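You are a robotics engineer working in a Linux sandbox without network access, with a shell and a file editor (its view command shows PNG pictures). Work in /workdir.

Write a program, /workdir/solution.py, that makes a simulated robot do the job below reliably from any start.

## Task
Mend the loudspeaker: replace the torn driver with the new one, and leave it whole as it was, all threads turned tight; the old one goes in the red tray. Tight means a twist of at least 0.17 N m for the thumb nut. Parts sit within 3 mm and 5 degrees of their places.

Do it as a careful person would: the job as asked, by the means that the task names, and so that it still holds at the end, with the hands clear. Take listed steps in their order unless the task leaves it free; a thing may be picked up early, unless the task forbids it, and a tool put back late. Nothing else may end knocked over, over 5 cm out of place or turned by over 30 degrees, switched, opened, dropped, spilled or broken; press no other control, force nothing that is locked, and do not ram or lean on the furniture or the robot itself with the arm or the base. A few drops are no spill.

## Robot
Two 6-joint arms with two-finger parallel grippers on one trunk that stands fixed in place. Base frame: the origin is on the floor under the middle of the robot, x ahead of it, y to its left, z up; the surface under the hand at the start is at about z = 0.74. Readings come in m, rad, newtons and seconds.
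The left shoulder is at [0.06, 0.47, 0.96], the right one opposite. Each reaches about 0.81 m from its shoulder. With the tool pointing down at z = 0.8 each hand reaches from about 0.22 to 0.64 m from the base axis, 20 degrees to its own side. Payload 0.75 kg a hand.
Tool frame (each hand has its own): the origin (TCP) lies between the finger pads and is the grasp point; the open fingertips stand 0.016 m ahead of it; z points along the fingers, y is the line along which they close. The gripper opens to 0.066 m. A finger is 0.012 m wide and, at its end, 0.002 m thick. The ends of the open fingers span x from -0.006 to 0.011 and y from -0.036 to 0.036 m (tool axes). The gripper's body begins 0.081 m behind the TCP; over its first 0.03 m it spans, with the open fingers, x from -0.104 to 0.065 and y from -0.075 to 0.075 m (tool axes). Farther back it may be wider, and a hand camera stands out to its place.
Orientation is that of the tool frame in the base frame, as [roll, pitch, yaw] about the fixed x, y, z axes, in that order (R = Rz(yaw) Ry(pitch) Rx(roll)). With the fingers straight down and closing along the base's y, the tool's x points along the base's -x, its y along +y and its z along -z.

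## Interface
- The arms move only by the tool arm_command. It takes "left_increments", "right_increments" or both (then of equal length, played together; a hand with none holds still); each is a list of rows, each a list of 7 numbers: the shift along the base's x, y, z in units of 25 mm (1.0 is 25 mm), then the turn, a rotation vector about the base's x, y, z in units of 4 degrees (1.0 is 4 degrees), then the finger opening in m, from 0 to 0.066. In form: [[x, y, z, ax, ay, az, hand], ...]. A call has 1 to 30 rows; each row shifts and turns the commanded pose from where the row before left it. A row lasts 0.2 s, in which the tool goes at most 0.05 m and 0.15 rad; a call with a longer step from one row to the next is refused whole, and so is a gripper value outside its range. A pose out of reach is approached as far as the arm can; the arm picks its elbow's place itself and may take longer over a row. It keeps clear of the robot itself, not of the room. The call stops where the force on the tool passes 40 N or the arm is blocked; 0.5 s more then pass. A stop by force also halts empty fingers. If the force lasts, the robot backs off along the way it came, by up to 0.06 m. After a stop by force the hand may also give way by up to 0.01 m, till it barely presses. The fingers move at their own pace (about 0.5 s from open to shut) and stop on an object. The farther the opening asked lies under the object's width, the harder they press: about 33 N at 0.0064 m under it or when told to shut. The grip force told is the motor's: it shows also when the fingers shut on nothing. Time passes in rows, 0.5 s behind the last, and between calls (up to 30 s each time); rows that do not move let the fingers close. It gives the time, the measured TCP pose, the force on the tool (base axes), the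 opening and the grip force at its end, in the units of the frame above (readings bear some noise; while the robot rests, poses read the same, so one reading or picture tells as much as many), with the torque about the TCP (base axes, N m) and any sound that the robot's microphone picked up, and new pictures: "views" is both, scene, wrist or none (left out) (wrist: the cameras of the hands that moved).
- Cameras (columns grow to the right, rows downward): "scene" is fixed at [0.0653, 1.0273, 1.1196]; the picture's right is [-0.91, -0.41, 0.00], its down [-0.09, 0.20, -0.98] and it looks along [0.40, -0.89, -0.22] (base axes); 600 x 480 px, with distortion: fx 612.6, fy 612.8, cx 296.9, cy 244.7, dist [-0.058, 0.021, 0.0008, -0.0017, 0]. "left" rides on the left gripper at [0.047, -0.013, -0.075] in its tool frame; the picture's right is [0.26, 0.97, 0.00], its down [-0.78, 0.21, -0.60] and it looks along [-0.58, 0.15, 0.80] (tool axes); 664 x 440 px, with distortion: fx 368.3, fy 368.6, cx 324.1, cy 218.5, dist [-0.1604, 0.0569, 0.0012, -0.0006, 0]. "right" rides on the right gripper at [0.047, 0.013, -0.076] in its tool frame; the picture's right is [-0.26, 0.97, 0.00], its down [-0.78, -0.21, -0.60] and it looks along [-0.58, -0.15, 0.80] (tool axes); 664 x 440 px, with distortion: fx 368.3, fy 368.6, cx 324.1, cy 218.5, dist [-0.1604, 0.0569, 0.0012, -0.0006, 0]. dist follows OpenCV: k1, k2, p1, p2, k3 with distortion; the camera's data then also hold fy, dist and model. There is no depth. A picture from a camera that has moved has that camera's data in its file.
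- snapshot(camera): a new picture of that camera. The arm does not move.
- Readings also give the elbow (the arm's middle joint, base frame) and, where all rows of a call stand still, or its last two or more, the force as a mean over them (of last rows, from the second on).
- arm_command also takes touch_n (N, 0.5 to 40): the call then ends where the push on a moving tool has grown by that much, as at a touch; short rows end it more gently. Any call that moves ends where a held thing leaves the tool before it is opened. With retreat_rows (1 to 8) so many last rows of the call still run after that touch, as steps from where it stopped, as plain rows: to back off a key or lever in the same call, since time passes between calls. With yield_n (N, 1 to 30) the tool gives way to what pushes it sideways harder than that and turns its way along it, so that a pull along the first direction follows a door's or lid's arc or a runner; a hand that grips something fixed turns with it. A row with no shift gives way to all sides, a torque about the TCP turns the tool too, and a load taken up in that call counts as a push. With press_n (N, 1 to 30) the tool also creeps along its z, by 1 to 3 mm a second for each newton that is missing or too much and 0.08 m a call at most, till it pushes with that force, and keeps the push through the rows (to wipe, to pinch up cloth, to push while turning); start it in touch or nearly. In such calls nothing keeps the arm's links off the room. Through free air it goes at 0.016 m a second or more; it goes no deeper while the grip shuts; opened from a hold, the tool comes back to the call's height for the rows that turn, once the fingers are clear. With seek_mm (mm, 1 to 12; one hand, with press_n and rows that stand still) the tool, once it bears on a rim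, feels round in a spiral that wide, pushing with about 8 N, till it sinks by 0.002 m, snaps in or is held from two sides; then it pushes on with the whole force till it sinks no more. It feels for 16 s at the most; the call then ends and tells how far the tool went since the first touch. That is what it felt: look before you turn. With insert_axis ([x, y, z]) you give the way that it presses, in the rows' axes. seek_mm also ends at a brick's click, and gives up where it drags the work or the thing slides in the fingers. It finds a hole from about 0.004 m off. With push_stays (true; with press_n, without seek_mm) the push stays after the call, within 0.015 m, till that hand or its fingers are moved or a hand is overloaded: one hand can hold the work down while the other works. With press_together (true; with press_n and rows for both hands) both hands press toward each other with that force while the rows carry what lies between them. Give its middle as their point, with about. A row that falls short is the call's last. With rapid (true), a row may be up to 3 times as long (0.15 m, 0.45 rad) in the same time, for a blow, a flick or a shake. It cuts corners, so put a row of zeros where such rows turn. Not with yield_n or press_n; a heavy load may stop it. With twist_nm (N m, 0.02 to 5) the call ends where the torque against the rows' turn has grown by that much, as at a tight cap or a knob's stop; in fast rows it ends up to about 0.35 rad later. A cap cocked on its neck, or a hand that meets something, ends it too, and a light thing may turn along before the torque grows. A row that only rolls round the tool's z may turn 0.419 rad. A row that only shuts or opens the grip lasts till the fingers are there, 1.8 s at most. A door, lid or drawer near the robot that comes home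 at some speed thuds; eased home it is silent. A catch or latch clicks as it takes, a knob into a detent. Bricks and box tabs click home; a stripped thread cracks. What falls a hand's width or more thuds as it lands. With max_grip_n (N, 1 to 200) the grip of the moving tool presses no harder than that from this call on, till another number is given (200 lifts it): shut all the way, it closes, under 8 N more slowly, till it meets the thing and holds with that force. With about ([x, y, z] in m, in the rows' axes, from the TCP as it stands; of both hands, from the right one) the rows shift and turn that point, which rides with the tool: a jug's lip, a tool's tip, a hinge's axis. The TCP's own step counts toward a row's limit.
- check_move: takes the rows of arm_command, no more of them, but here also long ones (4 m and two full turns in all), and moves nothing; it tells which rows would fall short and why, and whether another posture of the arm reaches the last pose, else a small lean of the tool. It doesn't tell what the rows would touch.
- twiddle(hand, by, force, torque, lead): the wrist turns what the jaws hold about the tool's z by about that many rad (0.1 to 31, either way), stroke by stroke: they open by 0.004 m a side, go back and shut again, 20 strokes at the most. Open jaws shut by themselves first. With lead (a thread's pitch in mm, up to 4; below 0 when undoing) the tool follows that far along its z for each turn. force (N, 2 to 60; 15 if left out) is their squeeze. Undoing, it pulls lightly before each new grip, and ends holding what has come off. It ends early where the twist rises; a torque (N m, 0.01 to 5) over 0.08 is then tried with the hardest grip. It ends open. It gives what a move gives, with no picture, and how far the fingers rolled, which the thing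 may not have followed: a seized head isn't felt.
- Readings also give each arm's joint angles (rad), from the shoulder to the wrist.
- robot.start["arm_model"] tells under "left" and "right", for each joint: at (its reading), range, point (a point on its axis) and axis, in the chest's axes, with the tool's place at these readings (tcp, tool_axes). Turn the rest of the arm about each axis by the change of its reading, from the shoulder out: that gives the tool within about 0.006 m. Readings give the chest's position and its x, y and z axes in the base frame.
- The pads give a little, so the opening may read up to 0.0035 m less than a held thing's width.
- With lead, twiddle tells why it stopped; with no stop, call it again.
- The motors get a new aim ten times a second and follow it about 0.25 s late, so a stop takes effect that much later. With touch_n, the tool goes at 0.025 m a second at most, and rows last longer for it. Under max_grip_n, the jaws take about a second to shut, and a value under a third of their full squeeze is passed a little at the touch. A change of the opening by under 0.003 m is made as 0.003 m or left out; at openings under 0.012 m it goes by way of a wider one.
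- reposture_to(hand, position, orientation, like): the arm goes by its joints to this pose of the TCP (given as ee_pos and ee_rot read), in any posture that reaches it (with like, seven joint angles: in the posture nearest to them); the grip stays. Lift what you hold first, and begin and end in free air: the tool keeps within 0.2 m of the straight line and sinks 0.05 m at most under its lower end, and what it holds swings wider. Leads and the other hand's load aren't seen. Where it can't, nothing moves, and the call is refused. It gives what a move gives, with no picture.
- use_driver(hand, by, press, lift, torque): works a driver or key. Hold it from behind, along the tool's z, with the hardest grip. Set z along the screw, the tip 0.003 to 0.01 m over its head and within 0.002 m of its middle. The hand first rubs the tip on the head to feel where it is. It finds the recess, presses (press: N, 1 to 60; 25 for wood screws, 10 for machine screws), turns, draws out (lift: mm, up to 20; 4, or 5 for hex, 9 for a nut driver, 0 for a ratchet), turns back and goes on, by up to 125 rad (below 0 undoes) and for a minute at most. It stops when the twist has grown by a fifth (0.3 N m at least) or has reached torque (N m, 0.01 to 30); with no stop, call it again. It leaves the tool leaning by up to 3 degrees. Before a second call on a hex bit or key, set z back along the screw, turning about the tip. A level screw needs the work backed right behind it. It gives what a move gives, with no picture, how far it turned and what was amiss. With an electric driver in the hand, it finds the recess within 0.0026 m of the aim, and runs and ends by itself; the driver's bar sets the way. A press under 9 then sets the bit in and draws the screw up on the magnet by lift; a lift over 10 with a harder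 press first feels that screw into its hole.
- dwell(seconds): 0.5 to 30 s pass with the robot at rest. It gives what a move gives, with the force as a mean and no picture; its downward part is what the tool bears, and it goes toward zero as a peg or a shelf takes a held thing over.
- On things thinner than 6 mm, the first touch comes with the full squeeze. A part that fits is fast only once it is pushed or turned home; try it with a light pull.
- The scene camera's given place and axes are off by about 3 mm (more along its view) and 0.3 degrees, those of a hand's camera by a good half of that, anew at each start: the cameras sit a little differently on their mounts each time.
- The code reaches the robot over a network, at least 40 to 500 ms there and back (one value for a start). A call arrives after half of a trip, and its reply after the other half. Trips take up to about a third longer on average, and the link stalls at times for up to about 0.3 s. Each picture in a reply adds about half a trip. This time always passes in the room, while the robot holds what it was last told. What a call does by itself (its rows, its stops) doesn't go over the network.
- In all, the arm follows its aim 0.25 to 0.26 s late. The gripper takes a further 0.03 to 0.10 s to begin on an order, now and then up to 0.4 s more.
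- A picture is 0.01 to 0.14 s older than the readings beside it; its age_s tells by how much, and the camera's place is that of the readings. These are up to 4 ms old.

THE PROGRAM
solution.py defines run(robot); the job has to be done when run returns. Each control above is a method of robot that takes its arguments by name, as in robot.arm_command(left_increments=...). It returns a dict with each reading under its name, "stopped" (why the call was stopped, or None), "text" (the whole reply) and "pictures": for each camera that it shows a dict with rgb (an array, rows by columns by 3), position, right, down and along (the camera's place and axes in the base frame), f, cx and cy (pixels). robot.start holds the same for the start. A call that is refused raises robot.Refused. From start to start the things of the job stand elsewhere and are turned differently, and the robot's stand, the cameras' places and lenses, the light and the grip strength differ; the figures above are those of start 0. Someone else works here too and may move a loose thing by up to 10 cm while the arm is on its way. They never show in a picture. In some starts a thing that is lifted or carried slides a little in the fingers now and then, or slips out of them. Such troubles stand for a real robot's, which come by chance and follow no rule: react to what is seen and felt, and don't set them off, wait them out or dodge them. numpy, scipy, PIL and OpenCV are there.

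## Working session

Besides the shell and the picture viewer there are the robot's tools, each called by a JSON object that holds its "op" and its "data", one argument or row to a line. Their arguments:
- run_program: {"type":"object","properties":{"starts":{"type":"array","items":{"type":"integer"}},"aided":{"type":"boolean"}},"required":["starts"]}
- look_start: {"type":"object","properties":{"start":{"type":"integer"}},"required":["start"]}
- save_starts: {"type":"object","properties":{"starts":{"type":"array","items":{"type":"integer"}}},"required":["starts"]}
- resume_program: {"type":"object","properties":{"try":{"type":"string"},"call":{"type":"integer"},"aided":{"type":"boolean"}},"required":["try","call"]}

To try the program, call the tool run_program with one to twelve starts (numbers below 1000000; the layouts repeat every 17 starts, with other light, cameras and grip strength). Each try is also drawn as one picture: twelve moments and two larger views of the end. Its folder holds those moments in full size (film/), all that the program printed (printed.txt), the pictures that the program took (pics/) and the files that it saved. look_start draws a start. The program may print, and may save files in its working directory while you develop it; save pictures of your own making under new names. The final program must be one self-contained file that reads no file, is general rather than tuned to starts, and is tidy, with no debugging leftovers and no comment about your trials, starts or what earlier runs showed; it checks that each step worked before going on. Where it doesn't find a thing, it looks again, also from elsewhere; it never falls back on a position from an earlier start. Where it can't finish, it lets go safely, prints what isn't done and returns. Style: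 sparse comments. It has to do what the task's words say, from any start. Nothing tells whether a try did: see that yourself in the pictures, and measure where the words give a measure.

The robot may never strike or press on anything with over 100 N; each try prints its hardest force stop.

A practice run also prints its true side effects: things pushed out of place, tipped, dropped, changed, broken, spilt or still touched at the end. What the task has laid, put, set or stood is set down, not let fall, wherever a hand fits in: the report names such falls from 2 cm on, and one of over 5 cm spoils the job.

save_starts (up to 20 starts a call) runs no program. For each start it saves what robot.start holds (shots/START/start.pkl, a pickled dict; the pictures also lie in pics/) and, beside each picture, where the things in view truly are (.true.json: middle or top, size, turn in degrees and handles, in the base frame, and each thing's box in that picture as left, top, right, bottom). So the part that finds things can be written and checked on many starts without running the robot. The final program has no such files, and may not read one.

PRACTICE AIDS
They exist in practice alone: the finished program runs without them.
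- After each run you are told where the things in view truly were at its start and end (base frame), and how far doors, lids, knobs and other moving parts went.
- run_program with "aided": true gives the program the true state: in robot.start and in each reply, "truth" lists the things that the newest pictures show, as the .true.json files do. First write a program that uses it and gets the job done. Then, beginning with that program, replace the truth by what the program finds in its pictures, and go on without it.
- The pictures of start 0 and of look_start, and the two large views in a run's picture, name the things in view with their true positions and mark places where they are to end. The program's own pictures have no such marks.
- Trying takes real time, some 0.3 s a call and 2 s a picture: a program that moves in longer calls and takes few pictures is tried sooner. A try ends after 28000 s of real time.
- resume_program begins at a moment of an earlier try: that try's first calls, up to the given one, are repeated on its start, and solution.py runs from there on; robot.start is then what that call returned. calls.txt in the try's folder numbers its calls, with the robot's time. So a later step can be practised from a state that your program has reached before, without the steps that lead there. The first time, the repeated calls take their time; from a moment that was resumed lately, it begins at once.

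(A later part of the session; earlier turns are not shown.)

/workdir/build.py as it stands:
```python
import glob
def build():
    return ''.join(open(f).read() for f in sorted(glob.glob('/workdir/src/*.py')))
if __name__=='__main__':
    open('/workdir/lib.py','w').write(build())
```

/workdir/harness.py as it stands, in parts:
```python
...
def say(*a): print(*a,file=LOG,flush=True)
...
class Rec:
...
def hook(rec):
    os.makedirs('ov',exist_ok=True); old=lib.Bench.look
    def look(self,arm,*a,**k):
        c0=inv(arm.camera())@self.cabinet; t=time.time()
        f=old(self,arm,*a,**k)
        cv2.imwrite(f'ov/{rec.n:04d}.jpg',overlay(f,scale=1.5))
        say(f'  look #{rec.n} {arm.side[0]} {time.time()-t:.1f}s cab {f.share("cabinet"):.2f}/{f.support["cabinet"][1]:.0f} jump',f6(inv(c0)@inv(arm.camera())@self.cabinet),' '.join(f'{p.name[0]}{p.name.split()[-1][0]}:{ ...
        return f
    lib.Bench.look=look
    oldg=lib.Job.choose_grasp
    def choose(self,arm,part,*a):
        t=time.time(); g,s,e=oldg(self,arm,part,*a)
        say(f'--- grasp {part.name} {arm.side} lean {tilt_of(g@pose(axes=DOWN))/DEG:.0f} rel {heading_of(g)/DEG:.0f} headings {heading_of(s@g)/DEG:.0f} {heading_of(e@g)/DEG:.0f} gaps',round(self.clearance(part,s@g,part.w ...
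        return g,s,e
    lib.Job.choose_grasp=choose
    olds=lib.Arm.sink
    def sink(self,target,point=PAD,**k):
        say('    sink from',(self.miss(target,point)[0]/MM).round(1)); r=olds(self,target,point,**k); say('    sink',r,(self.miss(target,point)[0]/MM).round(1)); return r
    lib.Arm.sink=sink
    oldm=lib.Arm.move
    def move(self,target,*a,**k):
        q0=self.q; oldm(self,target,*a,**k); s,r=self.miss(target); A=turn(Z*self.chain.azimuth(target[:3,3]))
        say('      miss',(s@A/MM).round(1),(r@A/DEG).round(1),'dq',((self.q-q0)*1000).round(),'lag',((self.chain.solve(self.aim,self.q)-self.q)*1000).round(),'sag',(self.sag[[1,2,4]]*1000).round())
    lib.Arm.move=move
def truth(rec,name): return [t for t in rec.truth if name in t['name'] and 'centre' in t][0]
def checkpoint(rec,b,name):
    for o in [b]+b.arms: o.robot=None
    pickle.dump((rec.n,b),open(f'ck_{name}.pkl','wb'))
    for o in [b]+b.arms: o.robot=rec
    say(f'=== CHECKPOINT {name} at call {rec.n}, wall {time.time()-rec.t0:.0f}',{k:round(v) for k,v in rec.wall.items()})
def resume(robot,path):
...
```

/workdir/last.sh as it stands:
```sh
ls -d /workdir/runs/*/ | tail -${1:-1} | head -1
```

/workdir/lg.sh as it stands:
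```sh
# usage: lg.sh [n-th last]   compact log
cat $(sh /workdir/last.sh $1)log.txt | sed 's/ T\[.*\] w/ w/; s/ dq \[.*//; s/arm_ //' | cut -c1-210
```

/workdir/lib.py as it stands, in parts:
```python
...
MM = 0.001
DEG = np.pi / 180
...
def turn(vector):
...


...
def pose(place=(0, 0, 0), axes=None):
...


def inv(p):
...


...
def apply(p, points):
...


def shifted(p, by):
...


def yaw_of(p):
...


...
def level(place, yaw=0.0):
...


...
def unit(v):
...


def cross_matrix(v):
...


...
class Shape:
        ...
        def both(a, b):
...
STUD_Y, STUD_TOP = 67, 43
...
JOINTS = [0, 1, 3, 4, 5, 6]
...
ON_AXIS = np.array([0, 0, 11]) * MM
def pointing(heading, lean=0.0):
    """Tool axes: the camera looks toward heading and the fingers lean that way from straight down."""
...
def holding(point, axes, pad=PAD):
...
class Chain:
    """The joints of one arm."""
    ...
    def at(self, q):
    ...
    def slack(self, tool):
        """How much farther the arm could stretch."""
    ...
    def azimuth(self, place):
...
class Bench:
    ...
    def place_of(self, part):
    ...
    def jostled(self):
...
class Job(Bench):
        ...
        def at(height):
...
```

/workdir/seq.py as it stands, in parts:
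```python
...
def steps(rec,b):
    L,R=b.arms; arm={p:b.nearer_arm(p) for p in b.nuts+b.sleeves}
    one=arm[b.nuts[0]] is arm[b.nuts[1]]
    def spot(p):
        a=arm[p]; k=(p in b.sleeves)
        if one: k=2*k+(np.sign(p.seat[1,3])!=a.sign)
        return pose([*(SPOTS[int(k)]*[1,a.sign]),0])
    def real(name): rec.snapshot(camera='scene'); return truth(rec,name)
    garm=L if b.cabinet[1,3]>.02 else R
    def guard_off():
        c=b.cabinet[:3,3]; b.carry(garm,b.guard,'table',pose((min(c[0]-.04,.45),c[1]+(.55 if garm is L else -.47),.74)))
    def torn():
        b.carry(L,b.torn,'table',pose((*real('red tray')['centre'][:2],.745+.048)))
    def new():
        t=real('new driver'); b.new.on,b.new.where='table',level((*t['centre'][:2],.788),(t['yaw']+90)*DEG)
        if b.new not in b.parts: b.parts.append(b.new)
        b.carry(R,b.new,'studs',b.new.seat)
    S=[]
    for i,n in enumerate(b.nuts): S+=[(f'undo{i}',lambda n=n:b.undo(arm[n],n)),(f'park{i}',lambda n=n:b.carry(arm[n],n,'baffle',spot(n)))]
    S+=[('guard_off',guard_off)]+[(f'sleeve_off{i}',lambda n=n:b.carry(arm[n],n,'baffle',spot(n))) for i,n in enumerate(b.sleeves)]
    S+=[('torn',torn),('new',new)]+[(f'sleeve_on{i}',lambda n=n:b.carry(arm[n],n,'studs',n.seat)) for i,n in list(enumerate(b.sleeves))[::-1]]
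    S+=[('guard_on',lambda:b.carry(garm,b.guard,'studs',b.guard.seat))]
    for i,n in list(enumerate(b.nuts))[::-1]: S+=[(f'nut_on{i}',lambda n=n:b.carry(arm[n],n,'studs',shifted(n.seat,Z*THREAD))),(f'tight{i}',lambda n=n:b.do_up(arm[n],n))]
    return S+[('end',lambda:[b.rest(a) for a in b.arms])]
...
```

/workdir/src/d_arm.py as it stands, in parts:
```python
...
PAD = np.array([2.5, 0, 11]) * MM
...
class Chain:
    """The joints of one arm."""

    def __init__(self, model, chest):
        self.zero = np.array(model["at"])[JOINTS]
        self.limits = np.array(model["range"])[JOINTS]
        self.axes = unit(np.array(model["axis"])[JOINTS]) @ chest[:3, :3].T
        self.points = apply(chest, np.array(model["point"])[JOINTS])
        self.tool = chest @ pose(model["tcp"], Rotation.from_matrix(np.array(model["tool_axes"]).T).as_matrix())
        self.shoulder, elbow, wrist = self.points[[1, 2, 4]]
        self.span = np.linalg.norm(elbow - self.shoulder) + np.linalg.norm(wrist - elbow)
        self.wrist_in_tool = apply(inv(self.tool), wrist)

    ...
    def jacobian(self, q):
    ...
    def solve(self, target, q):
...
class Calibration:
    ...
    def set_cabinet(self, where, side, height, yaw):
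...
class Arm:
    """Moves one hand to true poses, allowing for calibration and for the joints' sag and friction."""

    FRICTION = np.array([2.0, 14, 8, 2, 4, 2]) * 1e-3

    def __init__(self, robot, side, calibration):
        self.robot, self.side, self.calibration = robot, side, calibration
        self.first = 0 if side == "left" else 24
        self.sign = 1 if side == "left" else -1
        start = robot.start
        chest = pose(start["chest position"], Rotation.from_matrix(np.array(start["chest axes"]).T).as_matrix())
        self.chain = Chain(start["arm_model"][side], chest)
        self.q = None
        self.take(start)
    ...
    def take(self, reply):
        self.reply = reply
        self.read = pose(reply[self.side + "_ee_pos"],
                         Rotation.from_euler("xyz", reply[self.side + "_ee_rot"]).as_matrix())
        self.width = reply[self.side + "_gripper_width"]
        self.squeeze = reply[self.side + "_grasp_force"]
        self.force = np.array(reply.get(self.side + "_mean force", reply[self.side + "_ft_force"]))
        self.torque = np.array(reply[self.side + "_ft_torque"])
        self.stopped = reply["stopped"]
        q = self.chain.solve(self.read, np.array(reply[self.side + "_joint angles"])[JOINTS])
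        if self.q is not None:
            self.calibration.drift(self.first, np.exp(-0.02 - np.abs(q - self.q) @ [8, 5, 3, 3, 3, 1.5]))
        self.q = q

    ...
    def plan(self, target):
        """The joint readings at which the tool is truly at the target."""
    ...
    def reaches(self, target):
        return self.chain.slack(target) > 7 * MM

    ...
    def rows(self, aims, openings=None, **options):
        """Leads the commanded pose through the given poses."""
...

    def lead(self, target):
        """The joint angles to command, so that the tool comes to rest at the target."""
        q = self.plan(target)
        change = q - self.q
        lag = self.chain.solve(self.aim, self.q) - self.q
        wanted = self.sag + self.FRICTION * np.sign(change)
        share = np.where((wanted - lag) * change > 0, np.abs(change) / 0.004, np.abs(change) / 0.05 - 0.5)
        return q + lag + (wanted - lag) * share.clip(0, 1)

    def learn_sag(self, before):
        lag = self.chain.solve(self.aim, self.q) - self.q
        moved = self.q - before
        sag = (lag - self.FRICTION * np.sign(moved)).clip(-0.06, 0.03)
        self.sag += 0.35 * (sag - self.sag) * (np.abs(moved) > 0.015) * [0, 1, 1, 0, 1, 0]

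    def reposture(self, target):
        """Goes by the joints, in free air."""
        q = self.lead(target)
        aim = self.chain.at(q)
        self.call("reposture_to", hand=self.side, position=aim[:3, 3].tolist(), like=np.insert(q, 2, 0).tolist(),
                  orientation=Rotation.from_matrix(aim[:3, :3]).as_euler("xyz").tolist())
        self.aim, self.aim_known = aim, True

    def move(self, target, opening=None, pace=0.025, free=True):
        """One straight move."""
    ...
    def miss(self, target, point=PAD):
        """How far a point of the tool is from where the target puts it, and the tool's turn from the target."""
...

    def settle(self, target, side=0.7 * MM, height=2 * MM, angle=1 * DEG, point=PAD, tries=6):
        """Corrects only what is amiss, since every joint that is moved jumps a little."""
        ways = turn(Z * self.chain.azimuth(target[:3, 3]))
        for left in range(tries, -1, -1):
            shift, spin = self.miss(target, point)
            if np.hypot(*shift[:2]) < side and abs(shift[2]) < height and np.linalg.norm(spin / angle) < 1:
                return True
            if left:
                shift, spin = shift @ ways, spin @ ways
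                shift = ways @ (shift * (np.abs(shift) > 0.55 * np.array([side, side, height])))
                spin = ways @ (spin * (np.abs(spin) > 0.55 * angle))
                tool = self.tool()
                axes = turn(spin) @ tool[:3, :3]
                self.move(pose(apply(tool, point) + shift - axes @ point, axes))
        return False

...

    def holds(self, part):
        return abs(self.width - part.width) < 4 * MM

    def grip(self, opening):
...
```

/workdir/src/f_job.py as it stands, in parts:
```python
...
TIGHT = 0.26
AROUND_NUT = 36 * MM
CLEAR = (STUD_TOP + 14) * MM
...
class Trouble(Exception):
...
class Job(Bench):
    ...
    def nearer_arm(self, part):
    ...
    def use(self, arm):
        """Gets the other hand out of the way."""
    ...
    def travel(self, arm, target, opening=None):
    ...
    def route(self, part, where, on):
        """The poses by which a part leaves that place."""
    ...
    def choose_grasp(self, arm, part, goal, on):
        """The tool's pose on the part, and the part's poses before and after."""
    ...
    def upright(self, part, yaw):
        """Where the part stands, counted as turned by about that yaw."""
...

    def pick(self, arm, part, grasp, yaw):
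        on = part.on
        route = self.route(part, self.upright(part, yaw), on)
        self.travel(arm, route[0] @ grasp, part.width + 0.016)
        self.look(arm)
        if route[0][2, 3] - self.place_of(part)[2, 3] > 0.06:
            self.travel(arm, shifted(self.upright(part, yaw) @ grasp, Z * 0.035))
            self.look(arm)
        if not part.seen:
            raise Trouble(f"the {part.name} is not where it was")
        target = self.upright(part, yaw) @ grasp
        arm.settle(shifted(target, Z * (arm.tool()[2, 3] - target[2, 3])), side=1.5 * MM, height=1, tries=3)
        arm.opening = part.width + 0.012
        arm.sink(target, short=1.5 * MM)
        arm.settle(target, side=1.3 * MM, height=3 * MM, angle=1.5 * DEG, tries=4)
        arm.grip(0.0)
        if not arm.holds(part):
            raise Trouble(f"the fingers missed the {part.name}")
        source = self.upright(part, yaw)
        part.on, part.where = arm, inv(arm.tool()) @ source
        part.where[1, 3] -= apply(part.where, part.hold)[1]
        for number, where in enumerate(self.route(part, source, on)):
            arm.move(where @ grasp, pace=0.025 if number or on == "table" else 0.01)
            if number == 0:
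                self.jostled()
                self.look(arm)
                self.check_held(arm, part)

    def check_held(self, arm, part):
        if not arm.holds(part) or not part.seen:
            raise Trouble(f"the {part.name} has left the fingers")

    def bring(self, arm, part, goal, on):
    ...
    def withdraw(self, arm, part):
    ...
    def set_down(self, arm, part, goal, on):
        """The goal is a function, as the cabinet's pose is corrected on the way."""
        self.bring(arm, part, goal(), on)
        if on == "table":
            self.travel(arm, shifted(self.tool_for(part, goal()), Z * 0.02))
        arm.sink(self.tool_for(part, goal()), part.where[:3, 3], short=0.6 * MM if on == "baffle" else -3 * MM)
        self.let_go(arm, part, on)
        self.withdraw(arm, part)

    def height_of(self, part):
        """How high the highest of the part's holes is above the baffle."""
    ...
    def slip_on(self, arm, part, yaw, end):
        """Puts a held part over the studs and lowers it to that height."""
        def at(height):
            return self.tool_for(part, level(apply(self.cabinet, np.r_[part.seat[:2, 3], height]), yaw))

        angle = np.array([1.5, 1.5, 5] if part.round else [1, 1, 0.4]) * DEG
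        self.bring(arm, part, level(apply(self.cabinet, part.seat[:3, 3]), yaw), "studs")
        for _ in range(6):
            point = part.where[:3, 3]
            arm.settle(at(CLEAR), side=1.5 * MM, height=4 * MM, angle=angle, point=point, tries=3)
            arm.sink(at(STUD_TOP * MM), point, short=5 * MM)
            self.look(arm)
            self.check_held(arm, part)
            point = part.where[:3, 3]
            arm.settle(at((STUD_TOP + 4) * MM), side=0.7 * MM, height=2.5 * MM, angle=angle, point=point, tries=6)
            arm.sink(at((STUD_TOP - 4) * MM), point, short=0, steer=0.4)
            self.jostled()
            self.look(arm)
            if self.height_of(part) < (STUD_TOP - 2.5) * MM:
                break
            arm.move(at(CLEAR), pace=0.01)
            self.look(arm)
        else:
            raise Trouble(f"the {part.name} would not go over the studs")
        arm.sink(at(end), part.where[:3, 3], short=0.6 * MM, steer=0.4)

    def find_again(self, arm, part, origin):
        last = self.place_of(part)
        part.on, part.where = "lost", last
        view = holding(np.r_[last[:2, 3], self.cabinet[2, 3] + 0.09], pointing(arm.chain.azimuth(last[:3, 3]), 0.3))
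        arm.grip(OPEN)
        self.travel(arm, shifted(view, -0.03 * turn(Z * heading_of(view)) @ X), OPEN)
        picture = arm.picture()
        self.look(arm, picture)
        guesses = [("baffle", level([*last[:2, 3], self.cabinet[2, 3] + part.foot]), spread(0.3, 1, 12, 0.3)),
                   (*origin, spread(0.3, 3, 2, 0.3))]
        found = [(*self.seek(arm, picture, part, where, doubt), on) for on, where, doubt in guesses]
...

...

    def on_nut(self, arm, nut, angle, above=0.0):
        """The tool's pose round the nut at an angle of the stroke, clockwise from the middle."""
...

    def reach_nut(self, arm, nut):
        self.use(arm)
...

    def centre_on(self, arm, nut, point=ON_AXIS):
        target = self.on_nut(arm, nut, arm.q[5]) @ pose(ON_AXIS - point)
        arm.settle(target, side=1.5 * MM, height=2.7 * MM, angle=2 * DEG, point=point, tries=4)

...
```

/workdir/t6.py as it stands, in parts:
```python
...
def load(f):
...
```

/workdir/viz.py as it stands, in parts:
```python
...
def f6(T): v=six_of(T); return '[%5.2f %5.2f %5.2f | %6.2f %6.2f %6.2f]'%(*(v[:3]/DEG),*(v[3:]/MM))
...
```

```bash
cd /workdir; cat > t10.py <<'E'
from rep import *
st=pickle.load(open('shots/0/start.pkl','rb'))
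ch={h:Chain(st['arm_model'][h],pose(st['chest position'])) for h in('left','right')}
print(ch['left'].span,ch['left'].shoulder,ch['left'].wrist_in_tool)
for h in ch: print(h,np.array(st['arm_model'][h]['axis']).round(2)[JOINTS].tolist(),st['arm_model'][h]['at'])
def lean(h,p,slack,pad=ON_AXIS):
    c=ch[h]
    for a in range(60):
        if c.slack(holding(np.array(p),pointing(c.azimuth(p),a*DEG),pad))>slack: return a
    return 99
for cab in [(.41,0),(.46,-.05),(.41,-.05),(.51,-.1),(.46,0),(.41,.05),(.46,.05),(.46,.1)]:
    out=[]
    for d in (0,.02,.03,.04,.05):
        x=cab[0]-d
        out.append(([min(lean(h,(x,cab[1]+s,.891),.014) for h in ch) for s in(.067,-.067)],[lean(h,(x,cab[1],.853+.057),.012) for h in ch]))
    print(cab,out)
for q2 in (.3,.4,.45,.5,.55,.6,.7,.8): print(q2,round(ch['right'].slack(ch['right'].at([.8,.9,q2,0,1.5,0]))*1000,1),end='; ')
E
python3 t10.py; python3 t9.py 019_start1 left 133 | awk '{print}' | cut -c1-130 | sort -k4 -n | head -8
```

```text
0.6058181918725108 [0.06 0.47 0.96] [-0.   0.  -0.2]
left [[0.0, 0.0, -1.0], [0.78, 0.62, 0.0], [0.78, 0.62, 0.0], [-0.62, 0.78, 0.05], [0.78, 0.62, 0.0], [0.01, -0.01, 1.0]] [0.8964, 0.22602, 0.0, 1.39469, -0.00087, 1.53624, 0.89256]
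right [[0.0, 0.0, 1.0], [-0.78, 0.62, 0.0], [-0.78, 0.62, 0.0], [0.62, 0.78, -0.05], [-0.78, 0.62, 0.0], [-0.01, -0.01, -1.0]] [0.89588, 0.22794, 0.0, 1.39225, 0.00332, 1.53589, 0.89029]
(0.41, 0) [([0, 0], [4, 4]), ([0, 0], [1, 1]), ([0, 0], [0, 0]), ([0, 0], [0, 0]), ([0, 0], [0, 0])]
(0.46, -0.05) [([8, 0], [23, 3]), ([5, 0], [20, 0]), ([3, 0], [18, 0]), ([2, 0], [17, 0]), ([0, 0], [15, 0])]
(0.41, -0.05) [([0, 0], [15, 0]), ([0, 0], [12, 0]), ([0, 0], [11, 0]), ([0, 0], [10, 0]), ([0, 0], [8, 0])]
(0.51, -0.1) [([15, 0], [43, 3]), ([11, 0], [39, 0]), ([9, 0], [37, 0]), ([7, 0], [36, 0]), ([5, 0], [34, 0])]
(0.46, 0) [([0, 0], [13, 13]), ([0, 0], [9, 9]), ([0, 0], [8, 8]), ([0, 0], [6, 6]), ([0, 0], [4, 4])]
(0.41, 0.05) [([0, 0], [0, 15]), ([0, 0], [0, 12]), ([0, 0], [0, 11]), ([0, 0], [0, 10]), ([0, 0], [0, 8])]
(0.46, 0.05) [([0, 8], [3, 23]), ([0, 5], [0, 20]), ([0, 3], [0, 18]), ([0, 2], [0, 17]), ([0, 0], [0, 15])]
(0.46, 0.1) [([0, 5], [0, 34]), ([0, 2], [0, 31]), ([0, 0], [0, 29]), ([0, 0], [0, 28]), ([0, 0], [0, 26])]
0.3 0.9; 0.4 3.2; 0.45 4.9; 0.5 7.0; 0.55 9.5; 0.6 12.4; 0.7 19.2; 0.8 27.5; [[ 0.    0.   -1.  ]
 [ 0.    0.    0.  ]
 [ 0.87  0.49  0.  ]
 [ 0.87  0.49  0.  ]
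 [ 0.87  0.49 -0.  ]
 [-0.49  0.86 -0.15]
29 [0.82  1.007 0.466 0.068 1.571 3.051] cmd-read [  -26.    48.  -128.    25.    73. -2156.] model [ 1.  4. -7.  0.  4.  1.] slac
31 [0.82  1.007 0.473 0.07  1.573 3.06 ] cmd-read [  -26.    34.  -106.    23.    53. -1965.] model [ 0.  1. -2. -0.  0. -0.] slac
```

```bash
cd /workdir; python3 - <<'E'
def sub(f,a,b,n=1):
    s=open(f).read(); assert a in s,(f,a); open(f,'w').write(s.replace(a,b,n))
def between(f,a,b,new):
    s=open(f).read(); i=s.index(a); j=s.index(b,i) if b else len(s); open(f,'w').write(s[:i]+new+s[j:])
D='src/d_arm.py'
between(D,'    """The joints of one arm."""','        self.shoulder, elbow','''    """The joints of one arm, counted the same way round for both."""

    def __init__(self, model, chest):
        axes = unit(np.array(model["axis"])[JOINTS]) @ chest[:3, :3].T
        self.tool = chest @ pose(model["tcp"], Rotation.from_matrix(np.array(model["tool_axes"]).T).as_matrix())
        self.signs = np.sign([axes[0, 2], 1, 1, 1, 1, axes[5] @ self.tool[:3, 2]])
        self.zero = np.array(model["at"])[JOINTS] * self.signs
        self.axes = axes * self.signs[:, None]
        self.points = apply(chest, np.array(model["point"])[JOINTS])
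''')
sub(D,'np.array(reply[self.side + "_joint angles"])[JOINTS])','np.array(reply[self.side + "_joint angles"])[JOINTS] * self.chain.signs)')
sub(D,'''        self.stopped = reply["stopped"]
''','''        self.stopped = reply["stopped"] or ("out of reach" if "out of reach" in reply["text"] else None)
''')
sub(D,'''like=np.insert(q, 2, 0).tolist(),
                  orientation''','''
                  like=np.insert(q * self.chain.signs, 2, 0).tolist(),
                  orientation''')
sub(D,'tolist(), \n','tolist(),\n')
sub(D,'> 7 * MM','> 13 * MM')
sub(D,'''    FRICTION = np.array([2.0, 14, 8, 2, 4, 2]) * 1e-3
''','''    FRICTION = np.array([2.0, 14, 8, 2, 4, 2]) * 1e-3
    JUMP = np.array([0.8, 2.5, 2.5, 1, 1.5, 2]) * 1e-3
''')
between(D,'    def lead(self','    def learn_sag','''    def lead(self, q, least=0.004):
        """The joint angles to command, so that the joints come to rest at q."""
        change = q - self.q
        lag = self.chain.solve(self.aim, self.q) - self.q
        wanted = self.sag + self.FRICTION * np.sign(change)
        share = np.where((wanted - lag) * change > 0, np.abs(change) / least, np.abs(change) / 0.05 - 0.5)
        return q + lag + (wanted - lag) * share.clip(0, 1)

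''')
sub(D,'q = self.lead(target)','q = self.lead(self.plan(target))')
sub(D,'self.lead(target)','self.lead(self.plan(target))')
between(D,'    def settle(self','    def holds','''    def errors(self, target, point, limits):
        """The turn and the shift that are missing (outward, sideways, up) in units of the limits, and their slopes."""
        ways = turn(Z * self.chain.azimuth(target[:3, 3])).T
        shift, spin = self.miss(target, point)
        tool, slopes = self.chain.jacobian(self.q)
        slopes[3:] -= cross_matrix(tool[:3, :3] @ point) @ slopes[:3]
        scale = np.kron(np.eye(2), ways) / (np.array(limits) * np.repeat([DEG, MM], 3))[:, None]
        return scale @ np.r_[spin, shift], scale @ slopes

    def correct(self, target, point, limits):
        """Moves only the joints that help, since every joint that is moved jumps a little."""
        error, slopes = self.errors(target, point, limits)
        weights = (slopes ** 2).sum(0)
        best = np.inf, None
        for used in np.array(list(np.ndindex((2,) * 6)))[1:]:
            free = slopes * used
            change = np.linalg.solve(free.T @ free + np.diag(0.01 * weights), free.T @ error)
            cost = ((error - slopes @ change) ** 2).sum() + weights @ (used * self.JUMP ** 2 + 0.01 * change ** 2)
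            best = min(best, (cost, change), key=lambda option: option[0])
        change = best[1] * min(1, 0.1 / np.abs(best[1]).max())
        self.rows([self.chain.at(self.lead(self.q + change, least=0.001))])

    def settle(self, target, point, limits, tries=5):
        """The limits are in degrees and millimetres."""
        for left in range(tries, -1, -1):
            error = self.errors(target, point, limits)[0]
            if max(np.hypot(*error[:2]), abs(error[2]), np.hypot(*error[3:5]), abs(error[5])) < 1:
                return True
            if left:
                self.correct(target, point, limits)
        return False

    def sink(self, target, point=PAD, short=1 * MM, limits=(1.5, 1.5, 1.5, 1, 1, 1.5)):
        """Goes down in steps till the point is that close above the target, or held up. No limits, no steering."""
        if -self.miss(target, point)[0][2] > 13 * MM + short:
            self.move(shifted(target, Z * (7 * MM + short)), pace=0.012)
        gaps = []
        while not self.stopped and len(gaps) < 12:
            gaps.append(-self.miss(target, point)[0][2])
            if gaps[-1] < short:
                return True
            if len(gaps) > 3 and gaps[-4] - gaps[-1] < 1.5 * MM:
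                break
            down = np.clip(gaps[-1] - short, 2 * MM, 5 * MM)
            if limits:
                self.correct(shifted(target, Z * (gaps[-1] - down)), point, limits)
            else:
                self.rows([self.chain.at(self.lead(self.plan(shifted(self.tool(), -Z * down))))])
        return False

''')
J='src/f_job.py'
between(J,'    def pick(self','    def check_held','''    def seize(self, arm, part, grasp, yaw):
        above = self.route(part, self.upright(part, yaw), part.on)[0]
        self.travel(arm, above @ grasp, part.width + 0.016)
        self.look(arm)
        if above[2, 3] - self.place_of(part)[2, 3] > 0.06:
            self.travel(arm, shifted(self.upright(part, yaw) @ grasp, Z * 0.035))
            self.look(arm)
        if not part.seen:
            raise Trouble(f"the {part.name} is not where it was")
        target = self.upright(part, yaw) @ grasp
        arm.settle(shifted(target, Z * (arm.tool()[2, 3] - target[2, 3])), PAD, (2, 2, 2, 2, 2, 10), tries=3)
        arm.opening = part.width + 0.012
        arm.sink(target, short=1.5 * MM)
        arm.settle(target, PAD, (1.5, 1.5, 1.5, 1.3, 1.3, 2.5), tries=4)
        arm.grip(0.0)
        if not arm.holds(part):
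            raise Trouble(f"the fingers missed the {part.name}")

    def pick(self, arm, part, grasp, yaw):
        self.seize(arm, part, grasp, yaw)
        on, source = part.on, self.upright(part, yaw)
        part.on, part.where = arm, inv(arm.tool()) @ source
        part.where[1, 3] -= apply(part.where, part.hold)[1]
        for number, where in enumerate(self.route(part, source, on)):
            arm.move(where @ grasp, pace=0.025 if number or on == "table" else 0.01)
            if number == 0:
                self.jostled()
                self.look(arm)
                self.check_held(arm, part)

    def slide_cabinet(self, shift):
        """Draws the cabinet along the table by the guard's handle."""
        guard, arm = self.guard, self.nearer_arm(self.guard)
        self.use(arm)
        grasp, source, _ = self.choose_grasp(arm, guard, shifted(self.place_of(guard), shift), "studs")
        self.seize(arm, guard, grasp, yaw_of(source))
        start = arm.tool()
        arm.move(shifted(start, shift), pace=0.005, free=False)
        arm.rows([arm.chain.at(arm.q + arm.sag), arm.chain.at(arm.q + arm.sag)], [0.0, guard.width + 0.016])
        self.calibration.set_cabinet(shifted(self.cabinet, (arm.tool() - start)[:3, 3] * [1, 1, 0]), 4 * MM, 1 * MM, 4 * DEG)
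        arm.grip(guard.width + 0.016)
        self.withdraw(arm, guard)

    def draw_closer(self):
        """Brings the nuts so near that a hand can turn them upright."""
        for distance in np.arange(0, 56, 5) * MM:
            places = [self.place_of(nut)[:3, 3] + Z * NUT_GRIP - X * distance for nut in self.nuts]
            if all(min(self.lean_for(arm, place) for arm in self.arms) <= 3 * DEG for place in places):
                break
        if distance > 0.008:
            self.slide_cabinet(-X * distance)

''')
between(J,'        angle = np.array([1.5','    def find_again','''        turns = (1.5, 1.5, 5) if part.round else (1, 1, 0.4)
        self.bring(arm, part, level(apply(self.cabinet, part.seat[:3, 3]), yaw), "studs")
        for _ in range(6):
            point = part.where[:3, 3]
            arm.settle(at(CLEAR), point, (*turns, 2, 2, 5), tries=3)
            arm.sink(at(STUD_TOP * MM), point, 5 * MM, (*turns, 1, 1, 1.5))
            self.look(arm)
            self.check_held(arm, part)
            point = part.where[:3, 3]
            arm.settle(at((STUD_TOP + 4) * MM), point, (*turns, 0.7, 0.7, 3), tries=6)
            arm.sink(at((STUD_TOP - 4) * MM), point, 0, (*turns, 0.6, 0.6, 1.5))
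            self.jostled()
            self.look(arm)
            if self.height_of(part) < (STUD_TOP - 2.5) * MM:
                break
            arm.move(at(CLEAR), pace=0.01)
            self.look(arm)
        else:
            raise Trouble(f"the {part.name} would not go over the studs")
        arm.sink(at(end), part.where[:3, 3], 0.6 * MM, None)

''')
between(J,'    def on_nut(self','    def reach_nut','''    def lean_for(self, arm, place):
        heading = arm.chain.azimuth(place)
        return next((a for a in np.arange(40) * DEG if arm.reaches(holding(place, pointing(heading, a), ON_AXIS))), np.inf)

    def on_nut(self, arm, nut, angle, above=0.0):
        """The tool's pose round the nut at an angle of the stroke, clockwise from the middle."""
        centre = self.place_of(nut)[:3, 3] + Z * NUT_GRIP
        heading, lean = arm.chain.azimuth(centre), self.lean_for(arm, centre)
        if lean > 11 * DEG:
            raise Trouble(f"the {nut.name} is out of reach")
        target = holding(centre + Z * above, pointing(heading, lean) @ turn(Z * angle), ON_AXIS)
        return shifted(target, -turn(Z * heading) @ X * above * 0.4)

''')
sub(J,'arm.settle(target, side=1.5 * MM, height=2.7 * MM, angle=2 * DEG, point=point, tries=4)','arm.settle(target, point, (2, 2, 20, 1.3, 1.3, 2.5), tries=4)')
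sub(J,'AROUND_NUT = 36 * MM','AROUND_NUT, NUT_GRIP = 36 * MM, 11 * MM')
sub(J,'part.where[:3, 3], short=0.6','part.where[:3, 3], 0.6')
sub('seq.py',"    S=[]\n","    S=[('closer',b.draw_closer)]\n")
sub('seq.py',"arm={p:b.nearer_arm(p) for p in b.nuts+b.sleeves}","arm={p:b.nearer_arm(p) for p in b.nuts+b.sleeves}")
sub('harness.py',"    def sink(self,target,point=PAD,**k):","    def sink(self,target,point=PAD,*a,**k):")
sub('harness.py',"olds(self,target,point,**k)","olds(self,target,point,*a,**k)")
sub('harness.py',"    lib.Arm.move=move\n","""    lib.Arm.move=move
    oldc=lib.Arm.correct
    def correct(self,target,point,limits):
        q0=self.q; a0=self.chain.solve(self.aim,q0); e0=self.errors(target,point,[1]*6)[0]; oldc(self,target,point,limits); e=self.errors(target,point,[1]*6)[0]; a=self.chain.solve(self.aim,q0)
        say('      corr',e0.round(1),'>',e.round(1),'cmd',((a-a0)*1000).round(),'got',((self.q-q0)*1000).round(),'lag',((a-self.q)*1000).round())
    lib.Arm.correct=correct
""")
sub('seq.py',"    def real(name)","    def real(name)")
E
python3 build.py; python3 -c "
from rep import *
import types
b=Job(types.SimpleNamespace(start=pickle.load(open('shots/0/start.pkl','rb'))))
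for a in b.arms: print(a.q,a.chain.signs,f6(inv(a.read)@a.chain.at(a.q)))"; sed -i 's/^    go(.*/    go(*begin(robot),until="park0")/' solution.py
```

```text
[-0.896  0.225  1.395  0.     1.537 -0.891] [-1.  1.  1.  1.  1. -1.] [ 0.00 -0.00  0.00 |   0.00   0.00   0.00]
[0.897 0.227 1.393 0.003 1.535 0.891] [1. 1. 1. 1. 1. 1.] [-0.00 -0.00 -0.00 |   0.00  -0.00   0.00]
```

{"op": "run_program", "data": {
  "starts": [8],
  "aided": true
}}

```text
start 8: the program ran to its end; ended at 144 s after 76 calls; force stops 0; side effects: none; picture: runs/020_start8/film.png
truly, at the start (base frame, m): new driver middle [0.511, -0.33, 0.774], turned -94.0 degrees; spacer sleeve middle [0.51, -0.033, 0.865], turned -90.0 degrees; spacer sleeve middle [0.51, -0.167, 0.865], turned -90.0 degrees; speaker guard middle [0.51, -0.1, 0.885], turned -90.0 degrees; thumb nut middle [0.51, -0.033, 0.888], turned -90.0 degrees; thumb nut middle [0.51, -0.167, 0.888], turned -90.0 degrees; torn driver middle [0.51, -0.1, 0.836], turned -90.0 degrees; red tray top [0.471, 0.215, 0.745], turned -73.0 degrees; loudspeaker cabinet middle [0.51, -0.1, 0.816], turned -90.0 degrees; red tray middle [0.471, 0.215, 0.754], turned -73.0 degrees
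truly, at the end (base frame, m): new driver middle [0.511, -0.33, 0.774], turned -94.0 degrees; spacer sleeve middle [0.491, -0.04, 0.865], turned -90.0 degrees; spacer sleeve middle [0.491, -0.174, 0.865], turned -90.0 degrees; speaker guard middle [0.491, -0.107, 0.885], turned -90.0 degrees; thumb nut middle [0.421, -0.134, 0.857], turned 2.0 degrees; thumb nut middle [0.491, -0.174, 0.888], turned -89.0 degrees; torn driver middle [0.491, -0.107, 0.836], turned -90.0 degrees; red tray top [0.471, 0.215, 0.745], turned -73.0 degrees; loudspeaker cabinet middle [0.491, -0.107, 0.816], turned -90.0 degrees; fittings tray middle [0.475, -0.2, 0.578], turned -90.0 degrees; red tray middle [0.471, 0.215, 0.754], turned -73.0 degrees; valve tray middle [0.475, 0.095, 0.579], turned -90.0 degrees
```

```bash
cd /workdir; sh lg.sh | head -120
```

```text
===== closer
  #1 t3 repo l n1 d[0 0 0] r0  -> [ 269.6  400.2 1025.3] F[ 2.6 -0.4  1.5] w66.0 g0
--- grasp guard right lean 6 rel -0 headings -0 -0 gaps 20.0 20.0 0.0s
  #2 t4 repo r n1 d[0 0 0] r0  -> [ 350.5 -227.7 1088.3] F[-0.8 -1.1 -2.5] w66.0 g0
  #3 t6 r n9 d[ 163.4  131.  -159. ] r6  -> [513.5 -98.9 931.2] F[-5.6 -4.6 -0.3] w47.0 g0
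      miss [-2.4  0.5  0. ] [-0.   0.1  0.2]
  look #4 r 2.6s cab 0.77/138 jump [-1.99 -3.16 -1.57 |   5.32   1.52  -2.01] ln:0.66/142 rn:0.69/122 ls:0.67/8 rs:0.54/5 gg:0.69/1090 td:0.72/504
  #5 t8 r n1 d[-1.2  3.3  1. ] r3  -> [511.2 -94.2 927.1] F[2.5 2.3 0.6] w47.0 g0
      corr [-3.5 -1.  -1.4  1.1  2.9 -0.1] > [-1.2 -0.8 -0.4 -0.  -1.8  4.6] cmd [ 22.  -0.   0. -49.  -5.  42.] got [ 23.   1.  15. -42. -18.  36.] lag [  2. -22.  -1.  -9.  -4.   7.]
    sink from [  1.1  -1.4 -28.2]
  #6 t9 r n3 d[  0.7  -1.2 -12.8] r2  -> [511.3 -96.9 904. ] F[7.3 5.9 0.3] w43.0 g0
      miss [1.5 0.7 3.9] [ 0.5 -0.4  0.2]
  #7 t10 r n1 d[-0.4  1.5 -5.5] r0  -> [512.3 -95.7 902.5] F[5.3 4.6 0.5] w43.0 g0
      corr [ 0.5 -0.4  0.2  1.5  0.7 -3.1] > [ 0.4  0.1  0.3 -0.1  0.5 -1.6] cmd [  0.  -0.  18.   7. -21.   0.] got [  0.   1.   4.   1. -12.   3.] lag [  1. -40.  11.   5. -12.  -1.]
  #8 t11 r n1 d[-0.4  0.4 -1.9] r0  -> [511.4 -95.8 898.9] F[4.6 4.9 0.5] w43.0 g0
      corr [ 0.4  0.1  0.3 -0.1  0.5 -2. ] > [ 0.3 -0.1  0.1  0.7 -0.   1.6] cmd [ 0. -0.  6.  3. -6. -5.] got [ -0.  -1.  13.   3. -10.  -3.] lag [  1. -39.   4.   4.  -8.  -3.]
    sink True [0.5 0.4 0.5]
  #9 t12 r n2 d[0. 0. 0.] r0  -> [511.1 -95.5 899. ] F[ 1.8  1.3 -0.3] w31.0 g33
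  #10 t15 r n13 d[-55.6  -1.   -1.7] r1  -> [ 471.8 -103.8  907.3] F[14.   8.2  1.1] w31.0 g33
      miss [-6.3 16.7 -7.9] [0.8 1.9 0.9]
  #11 t16 r n2 d[16.5 -8.2  3.2] r2  -> [ 470.7 -104.1  906. ] F[-0.1  0.1 -0.2] w47.0 g0
  #12 t17 r n2 d[0. 0. 0.] r0  -> [ 470.8 -104.1  906.1] F[-0.2 -0.3 -0.8] w47.0 g0
  #13 t19 r n5 d[-0.7 -0.2 39.9] r1  -> [ 469.9 -104.2  936.9] F[ 0.4  0.3 -1.7] w47.0 g0
      miss [ 0.9 -0.9 -0. ] [-0.1 -0.2 -0.2]
  look #14 r 2.1s cab 0.78/130 jump [-0.06 -0.27 -0.42 |  22.32   0.45  -0.05] ln:0.71/82 rn:0.75/37 ls:0.70/13 rs:0.33/10 gg:0.68/1122 td:0.71/503
     TRUTH thumb nut [0.493, -0.042, 0.888] -90.0 0
     TRUTH thumb nut [0.492, -0.176, 0.888] -89.0 0
     TRUTH loudspeaker cabinet [0.493, -0.109, 0.816] -90.0 0
=== CHECKPOINT closer at call 14, wall 36 {'reposture_to': 4, 'arm_command': 27, 'snapshot': 3}
===== undo0
  #15 t22 r n8 d[ 3.7 53.4 -0.8] r45  -> [475.9 -52.5 952.7] F[-3.  -3.3 -0.1] w40.1 g0
      miss [ 0.6  0.4 -1.4] [ 0.1  0.1 -0.1]
  look #16 r 1.8s cab 0.79/144 jump [-0.05 -0.34  0.06 |   1.64  -0.17   0.26] ln:0.65/107 ls:0.69/11 gg:0.71/927 td:0.75/371
  #17 t24 r n2 d[ 11.5  10.6 -31.1] r1  -> [486.2 -41.8 921. ] F[-4.4 -5.  -1.1] w40.1 g0
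      miss [-1.1  0.  -1.6] [0.1 0.4 0.2]
  look #18 r 1.6s cab 0.78/105 jump [-0.11 -0.02 -0.02 |   0.77  -0.39  -0.08] ln:0.66/142 ls:0.50/16 gg:0.70/881 td:0.74/372
  #19 t26 r n4 d[  6.1   4.  -19.6] r0  -> [490.6 -37.4 901.7] F[-4.7 -4.5 -0.9] w40.1 g0
      miss [ 0.2 -0.4 -0.7] [ 0.1  0.1 -0.2]
  #20 t28 r n7 d[0. 0. 0.] r161  -> [491.1 -36.9 896.2] F[-3.6 -3.7 -1.1] w40.1 g0
  #21 t29 r n1 d[ 0.   0.  18.2] r2  -> [492.  -36.6 902. ] F[3.7 5.5 0.1] w40.1 g0
      corr [ 0.4 -0.1 -2.4 -0.6 -0.   4.8] > [ 0.2  0.5 -0.4 -1.5  0.4 -0.9] cmd [  0. -30.   0.  -0.   6.  33.] got [ 0. -8. -2. -3.  0. 36.] lag [ -0. -35. -17.   1.   8.   1.]
  #22 t30 r n1 d[-1.5 -0.5 -0.4] r1  -> [490.9 -37.8 902.2] F[ 1.5  0.4 -0.4] w40.1 g0
      corr [ 0.2  0.5 -0.4 -1.5  0.4 -0.9] > [ 0.3  0.1 -0.   0.2  0.5 -1.1] cmd [ 0. -0.  0.  4.  7.  6.] got [ 1. -3.  4. -2.  5.  7.] lag [ -1. -32. -21.   6.  10.  -0.]
  #23 t34 r n30 d[0. 0. 0.] r0  -> [483.1 -33.8 908.1] F[2.4 2.9 3.1] w21.4 g2 stopped in row 13 (right hand): the held thing left the tool; the commanded pose is now the measured one
  #24 t35 r n2 d[0. 0. 0.] r0  -> [483.  -33.6 908.2] F[-0.8 -0.9  0. ] w36.2 g0
  look #25 r 1.9s cab 0.78/169 jump [-0.25  0.08  0.59 |   0.10   1.04   0.41] ln:0.71/161 gg:0.70/670 td:0.70/325
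  #26 t39 r n12 d[0. 0. 0.] r259  -> [484.9 -33.7 905.5] F[ 2.1  0.9 -0.4] w36.5 g0
  #27 t40 r n1 d[  8.7  -0.4 -10.4] r3  -> [489.4 -33.4 903.9] F[-3.8 -3.3  0. ] w36.2 g0
      corr [ 0.7  0.1 -3.1  1.8 -5.4 -4.2] > [ 0.2  0.9 -0.1 -1.7 -2.3 -2.6] cmd [-11.  19.   0.  -0. -34.  49.] got [ -5.   6.  -5.   0. -14.  47.] lag [ -6.  -6. -16.   6.  -4.   2.]
  #28 t40 r n1 d[-0.7 -6.1 -8.6] r3  -> [490.4 -37.  896.7] F[-1.9 -0.7  0.9] w36.2 g0
      corr [ 0.2  0.9 -0.1 -1.7 -2.3 -2.6] > [ 0.5 -0.   2.5  0.3  1.   4.7] cmd [  0.  -0.  26. -19.  -0.  47.] got [ -2.   9.   6. -11.   1.  44.] lag [ -4. -15.   4.  -1.  -6.   5.]
  #29 t41 r n1 d[ 0.6  3.1 10.6] r1  -> [490.  -36.7 899.2] F[-4.  -3.8 -1.2] w36.2 g0
      corr [ 0.5 -0.   2.5  0.3  1.   4.7] > [0.4 0.  3.  0.4 0.5 2.2] cmd [  0.  -0. -34.   9.  19.   0.] got [ 1. -2. -5. -0.  6.  9.] lag [ -5. -13. -25.   7.   8.  -4.]
  #30 t49 r n30 d[0. 0. 0.] r0  -> [491.4 -36.2 900.6] F[2.7 2.6 0.7] w36.2 g0
  #31 t50 r n1 d[-1.4  0.7  2.5] r3  -> [490.1 -36.1 903.3] F[-1.8 -1.4 -0.8] w36.2 g0
      corr [ 0.9  0.2 -2.5 -1.   1.1  1.6] > [ 0.2  0.1 -0.1 -0.1  0.  -1.1] cmd [ 0. -0. -9.  8. 10. 48.] got [ 0. -2. -5.  4. 10. 44.] lag [ -2. -15. -15.   3.   3.   5.]
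  #32 t57 r n30 d[0. 0. 0.] r0  -> [490.9 -36.1 903.3] F[-1.6 -0.6  0.1] w36.2 g0
  look #33 r 2.2s cab 0.66/309 jump [ 0.11 -0.09 -0.04 |  -0.32  -0.45   0.05] ln:0.68/161 ls:0.37/5 gg:0.64/650 td:0.67/351
  #34 t58 r n1 d[-1.3 -0.4 -0.3] r2  -> [490.4 -36.4 903.2] F[ 0.4  1.  -0.6] w36.2 g0
      corr [ 0.5  0.1 -2.5 -1.3  0.4 -0.9] > [ 0.2 -0.1 -0.1 -0.7  0.3 -0.8] cmd [ 0. -0.  0.  3.  6. 39.] got [ 1.  1. -3. -2.  5. 42.] lag [ -1. -17. -12.   6.   7.  -0.]
  #35 t66 r n30 d[0. 0. 0.] r0  -> [488.7 -37.5 901.6] F[-0.2  0.1 -0.3] w35.5 g0
  #36 t66 r n1 d[0. 0. 0.] r10  -> [488.9 -36.9 902.9] F[-3.2 -2.9 -0.6] w35.5 g0
  #37 t74 r n30 d[0. 0. 0.] r0  -> [489.9 -36.4 905.7] F[-1.4  0.7  0.2] w36.0 g0
  look #38 r 2.0s cab 0.64/337 jump [ 0.06  0.04  0.06 |  -0.31   0.01   0.54] ln:0.65/162 ls:0.48/5 gg:0.65/622 td:0.69/341
  #39 t82 r n30 d[0. 0. 0.] r0  -> [489.4 -36.5 902.4] F[1.5 1.6 0.2] w35.8 g0
  #40 t83 r n1 d[ 0.7 -0.8  3.3] r3  -> [489.1 -37.  902.4] F[-2.1 -3.4 -1.1] w35.8 g0
      corr [ 0.4 -0.3 -2.5 -0.3 -0.3  2.9] > [ 0.  -0.5  0.5  0.3 -0.1  2.8] cmd [  0.  -0. -11.  -5.  10.  51.] got [ 0.  1. -2. -2.  5. 54.] lag [ -1. -18. -21.  -1.  10.  -2.]
  #41 t83 r n1 d[0.2 0.1 2.7] r1  -> [489.2 -37.7 908.1] F[-3.5 -4.7 -1.4] w35.8 g0
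      corr [ 0.  -0.5  0.5  0.3 -0.1  2.8] > [ 0.1 -0.5  1.   0.8  0.4 -2.9] cmd [ 0. -0. -9. -0.  7. 12.] got [  0.  -2. -16.  -3.  17.   8.] lag [ -1. -17. -15.   2.  -1.   2.]
  #42 t84 r n1 d[-0.8 -0.2 -7.9] r0  -> [490.5 -37.1 904.2] F[2.8 2.1 0.6] w35.8 g0
      corr [ 0.1 -0.5  1.   0.8  0.4 -2.9] > [ 0.2 -0.1  1.6 -0.6  1.   1. ] cmd [  0.  -0.  26.   2. -20.   7.] got [ -0.  -1.  16.  -2. -21.  10.] lag [ -1. -16.  -5.   6.   1.  -0.]
  #43 t92 r n30 d[0. 0. 0.] r0  -> [489.  -37.8 901.6] F[-3.2 -4.4 -0.8] w36.2 g0
  look #44 r 2.1s cab 0.62/322 jump [ 0.14 -0.08  0.07 |   0.34   0.67  -0.44] ln:0.63/168 gg:0.65/667 td:0.68/370
  #45 t93 r n1 d[1.  1.8 5.9] r5  -> [490.3 -36.2 904.8] F[3.  2.9 0.4] w36.2 g0
      corr [ 0.7 -1.8 -2.5  1.6  0.7  3.9] > [-0.1 -1.   2.3 -0.6  0.5  0.8] cmd [  0.  -0. -18.   3.   6.  83.] got [ 0. -3. -4.  0. -6. 85.] lag [ -2. -15. -23.   7.   9.  -1.]
  #46 t100 r n30 d[0. 0. 0.] r0  -> [490.6 -34.5 909.6] F[2.2 3.  0.9] w36.0 g0
  #47 t101 r n1 d[-1.  -2.6 -4.8] r4  -> [490.2 -35.8 908.7] F[0.9 1.4 0.8] w36.0 g0
      corr [ 0.4 -0.6 -2.5 -2.  -0.5 -3.2] > [-0.1 -1.   0.8 -0.8  0.1 -2.3] cmd [ 0. -0. 14. -5. -0. 67.] got [-0.  1.  0. -2.  6. 59.] lag [ -1. -18.  11.  -2.  -7.  15.]
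  #48 t108 r n30 d[0. 0. 0.] r0  -> [489.  -37.8 905.6] F[-3.9 -4.9 -0.6] w36.0 g0
  look #49 r 2.0s cab 0.73/250 jump [-0.10 -0.03  0.14 |  -0.13   0.73   0.12] ln:0.62/165 gg:0.65/672 td:0.69/357
  #50 t110 r n1 d[0. 0. 0.] r12  -> [490.2 -38.8 903.1] F[0.4 0.  0.3] w36.0 g0
  #51 t111 r n1 d[-1.1  3.8  3.7] r5  -> [487.9 -34.9 907.5] F[-4.1 -5.  -1.1] w36.0 g0
      corr [ 0.6 -1.5 -2.3  1.7  3.   3.7] > [-0.1 -1.2  1.8  0.5 -1.3 -0.7] cmd [  6.  -0. -11.  -0.  -0.  87.] got [  7.   1. -17.  -1.  10.  80.] lag [ -1. -16.  -8.   2.  -5.  -0.]
  #52 t112 r n1 d[ 2.2 -0.6  0.4] r2  -> [490.2 -34.9 910.1] F[-4.9 -5.3 -0.9] w36.0 g0
      corr [-0.1 -1.2  1.8  0.5 -1.3 -0.7] > [-0.  -0.7  3.9 -1.1  0.4 -3.2] cmd [  0.  -0.   0. -10.  -5.  40.] got [-0. -0. -7. -7. -1. 37.] lag [ -0. -16.  -0.  -1.  -9.   3.]
  #53 t113 r n1 d[-1.6 -0.2 -3.8] r1  -> [489.8 -35.  906.2] F[2.3 2.3 1.8] w36.0 g0
      corr [-0.  -0.7  3.9 -1.1  0.4 -3.2] > [-0.1 -0.8  4.5 -0.7  0.2  0.7] cmd [ 0. -0. 11.  5. -4.  4.] got [ 0.  1. 11. -0. -9. 11.] lag [ -1. -17.  -0.   4.  -4.  -4.]
  #54 t120 r n30 d[0. 0. 0.] r0  -> [488.8 -35.3 902.6] F[1.7 1.6 1.7] w35.5 g0
  #55 t122 r n8 d[0. 0. 0.] r172  -> [487.4 -34.8 900.7] F[-3.4 -3.4 -0.9] w35.5 g0
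     TRUTH thumb nut [0.492, -0.04, 0.894] 2.0 0
     TRUTH thumb nut [0.491, -0.174, 0.888] -89.0 0
     TRUTH loudspeaker cabinet [0.491, -0.107, 0.816] -90.0 0
=== CHECKPOINT undo0 at call 55, wall 190 {'reposture_to': 4, 'arm_command': 167, 'snapshot': 14}
===== park0
--- grasp left nut right lean 12 rel -0 headings 45 45 gaps 8.0 1.9 1.0s
  #56 t124 repo r n1 d[0 0 0] r0  -> [487.7 -34.6 904.5] F[-4.4 -4.8 -1.3] w35.5 g0
  #57 t125 r n2 d[ 2.   0.5 27.8] r5  -> [490.  -33.4 920.5] F[6.1 6.4 0.7] w40.6 g0
      miss [ 0.  -0.8  4.1] [-0.  -0.3  0. ]
  look #58 r 1.6s cab 0.81/84 jump [-0.17 -0.03 -0.50 |   0.32  -0.28  -0.25] ln:0.72/152 gg:0.70/792 td:0.72/348
    sink from [  1.6  -0.5 -16.1]
  #59 t126 r n2 d[ 2.1 -0.5 -7.6] r0  -> [491.9 -33.2 918. ] F[5.  5.1 0. ] w36.5 g0
      miss [-0.9 -0.2 -5. ] [-0.1  0.3  0.1]
  #60 t127 r n1 d[-0.4 -0.7 -4.9] r0  -> [491.3 -34.1 909.9] F[5.  6.7 0. ] w36.5 g0
      corr [-0.1  0.3  0.1 -0.9 -0.2 -5. ] > [-0.1  0.   0.1  0.2  0.1  3.1] cmd [  0.  -0.  16.  -1. -11.   0.] got [ -1.  -1.  28.   0. -22.  -1.] lag [ -2. -39.   2.  -5.  -5.  -1.]
  #61 t128 r n1 d[ 0.9  1.  -3.4] r0  -> [492.5 -33.2 909.6] F[3.7 6.4 1.1] w36.5 g0
      corr [-0.1  0.   0.1  0.2  0.1 -3.8] > [-0.1  0.4  0.1 -1.3  0.3 -3.5] cmd [  0.  -0.  13.  -0. -19.   0.] got [-0.  2. -2. -0. -6.  0.] lag [ -2. -41.  16.  -5. -18.  -1.]
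  #62 t129 r n1 d[-2.   0.2 -3.6] r1  -> [491.6 -34.4 902.1] F[4.4 4.3 0. ] w36.5 g0
      corr [-0.1  0.4  0.1 -1.3  0.3 -3.5] > [-0.1 -0.   0.1  0.2  0.6  4. ] cmd [ 0. -0. 10.  8. -4. -4.] got [ -1.   0.  24.   0. -17.  -1.] lag [ -1. -41.   3.   3.  -5.  -3.]
    sink True [-0.3  0.5  2.5]
  #63 t130 r n2 d[0. 0. 0.] r0  -> [490.9 -34.4 902.5] F[1.5 1.6 0.3] w23.3 g33
  #64 t131 r n2 d[1.2 0.9 9.6] r1  -> [492.1 -33.3 925.2] F[-5.7 -5.4 -1.5] w23.3 g33
      miss [-0.9 -0.  -0.8] [-0.   0.2 -0.2]
  look #65 r 1.7s cab 0.75/111 jump [ 0.10 -0.25  0.12 |  -0.16  -0.22  -0.34] ln:0.74/151 ls:0.44/5 gg:0.70/828 td:0.73/340 
      held left nut [-0.01 12.41 -0.05 |   3.35  -0.14  17.07] in cab [-0.04  0.50 45.62 |   1.67  68.33  59.90]
  #66 t134 r n5 d[-71.5 -97.5   4.8] r2  -> [ 420.5 -131.7  923.9] F[ 3.4  2.7 -0.8] w23.3 g33
      miss [ 1.   0.7 -0.6] [-0.   0.5  0.3]
  look #67 r 2.2s cab 0.69/353 jump [-0.09  0.02 -0.26 |  -0.22  -0.82  -0.82] ln:0.68/152 rn:0.69/63 rs:0.68/12 gg:0.76/319 td:0.81/244 
      held left nut [ 0.00 12.35 -0.07 |   3.51  -0.11  16.76] in cab [ 0.25 -0.58 45.38 | -70.09 -28.88  58.58]
    sink from [  0.1   0.9 -58.6]
  #68 t136 r n7 d[ -1.7   1.1 -64.2] r2  -> [ 420.5 -130.4  873.9] F[-0.6  0.9  1.3] w23.3 g33
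```

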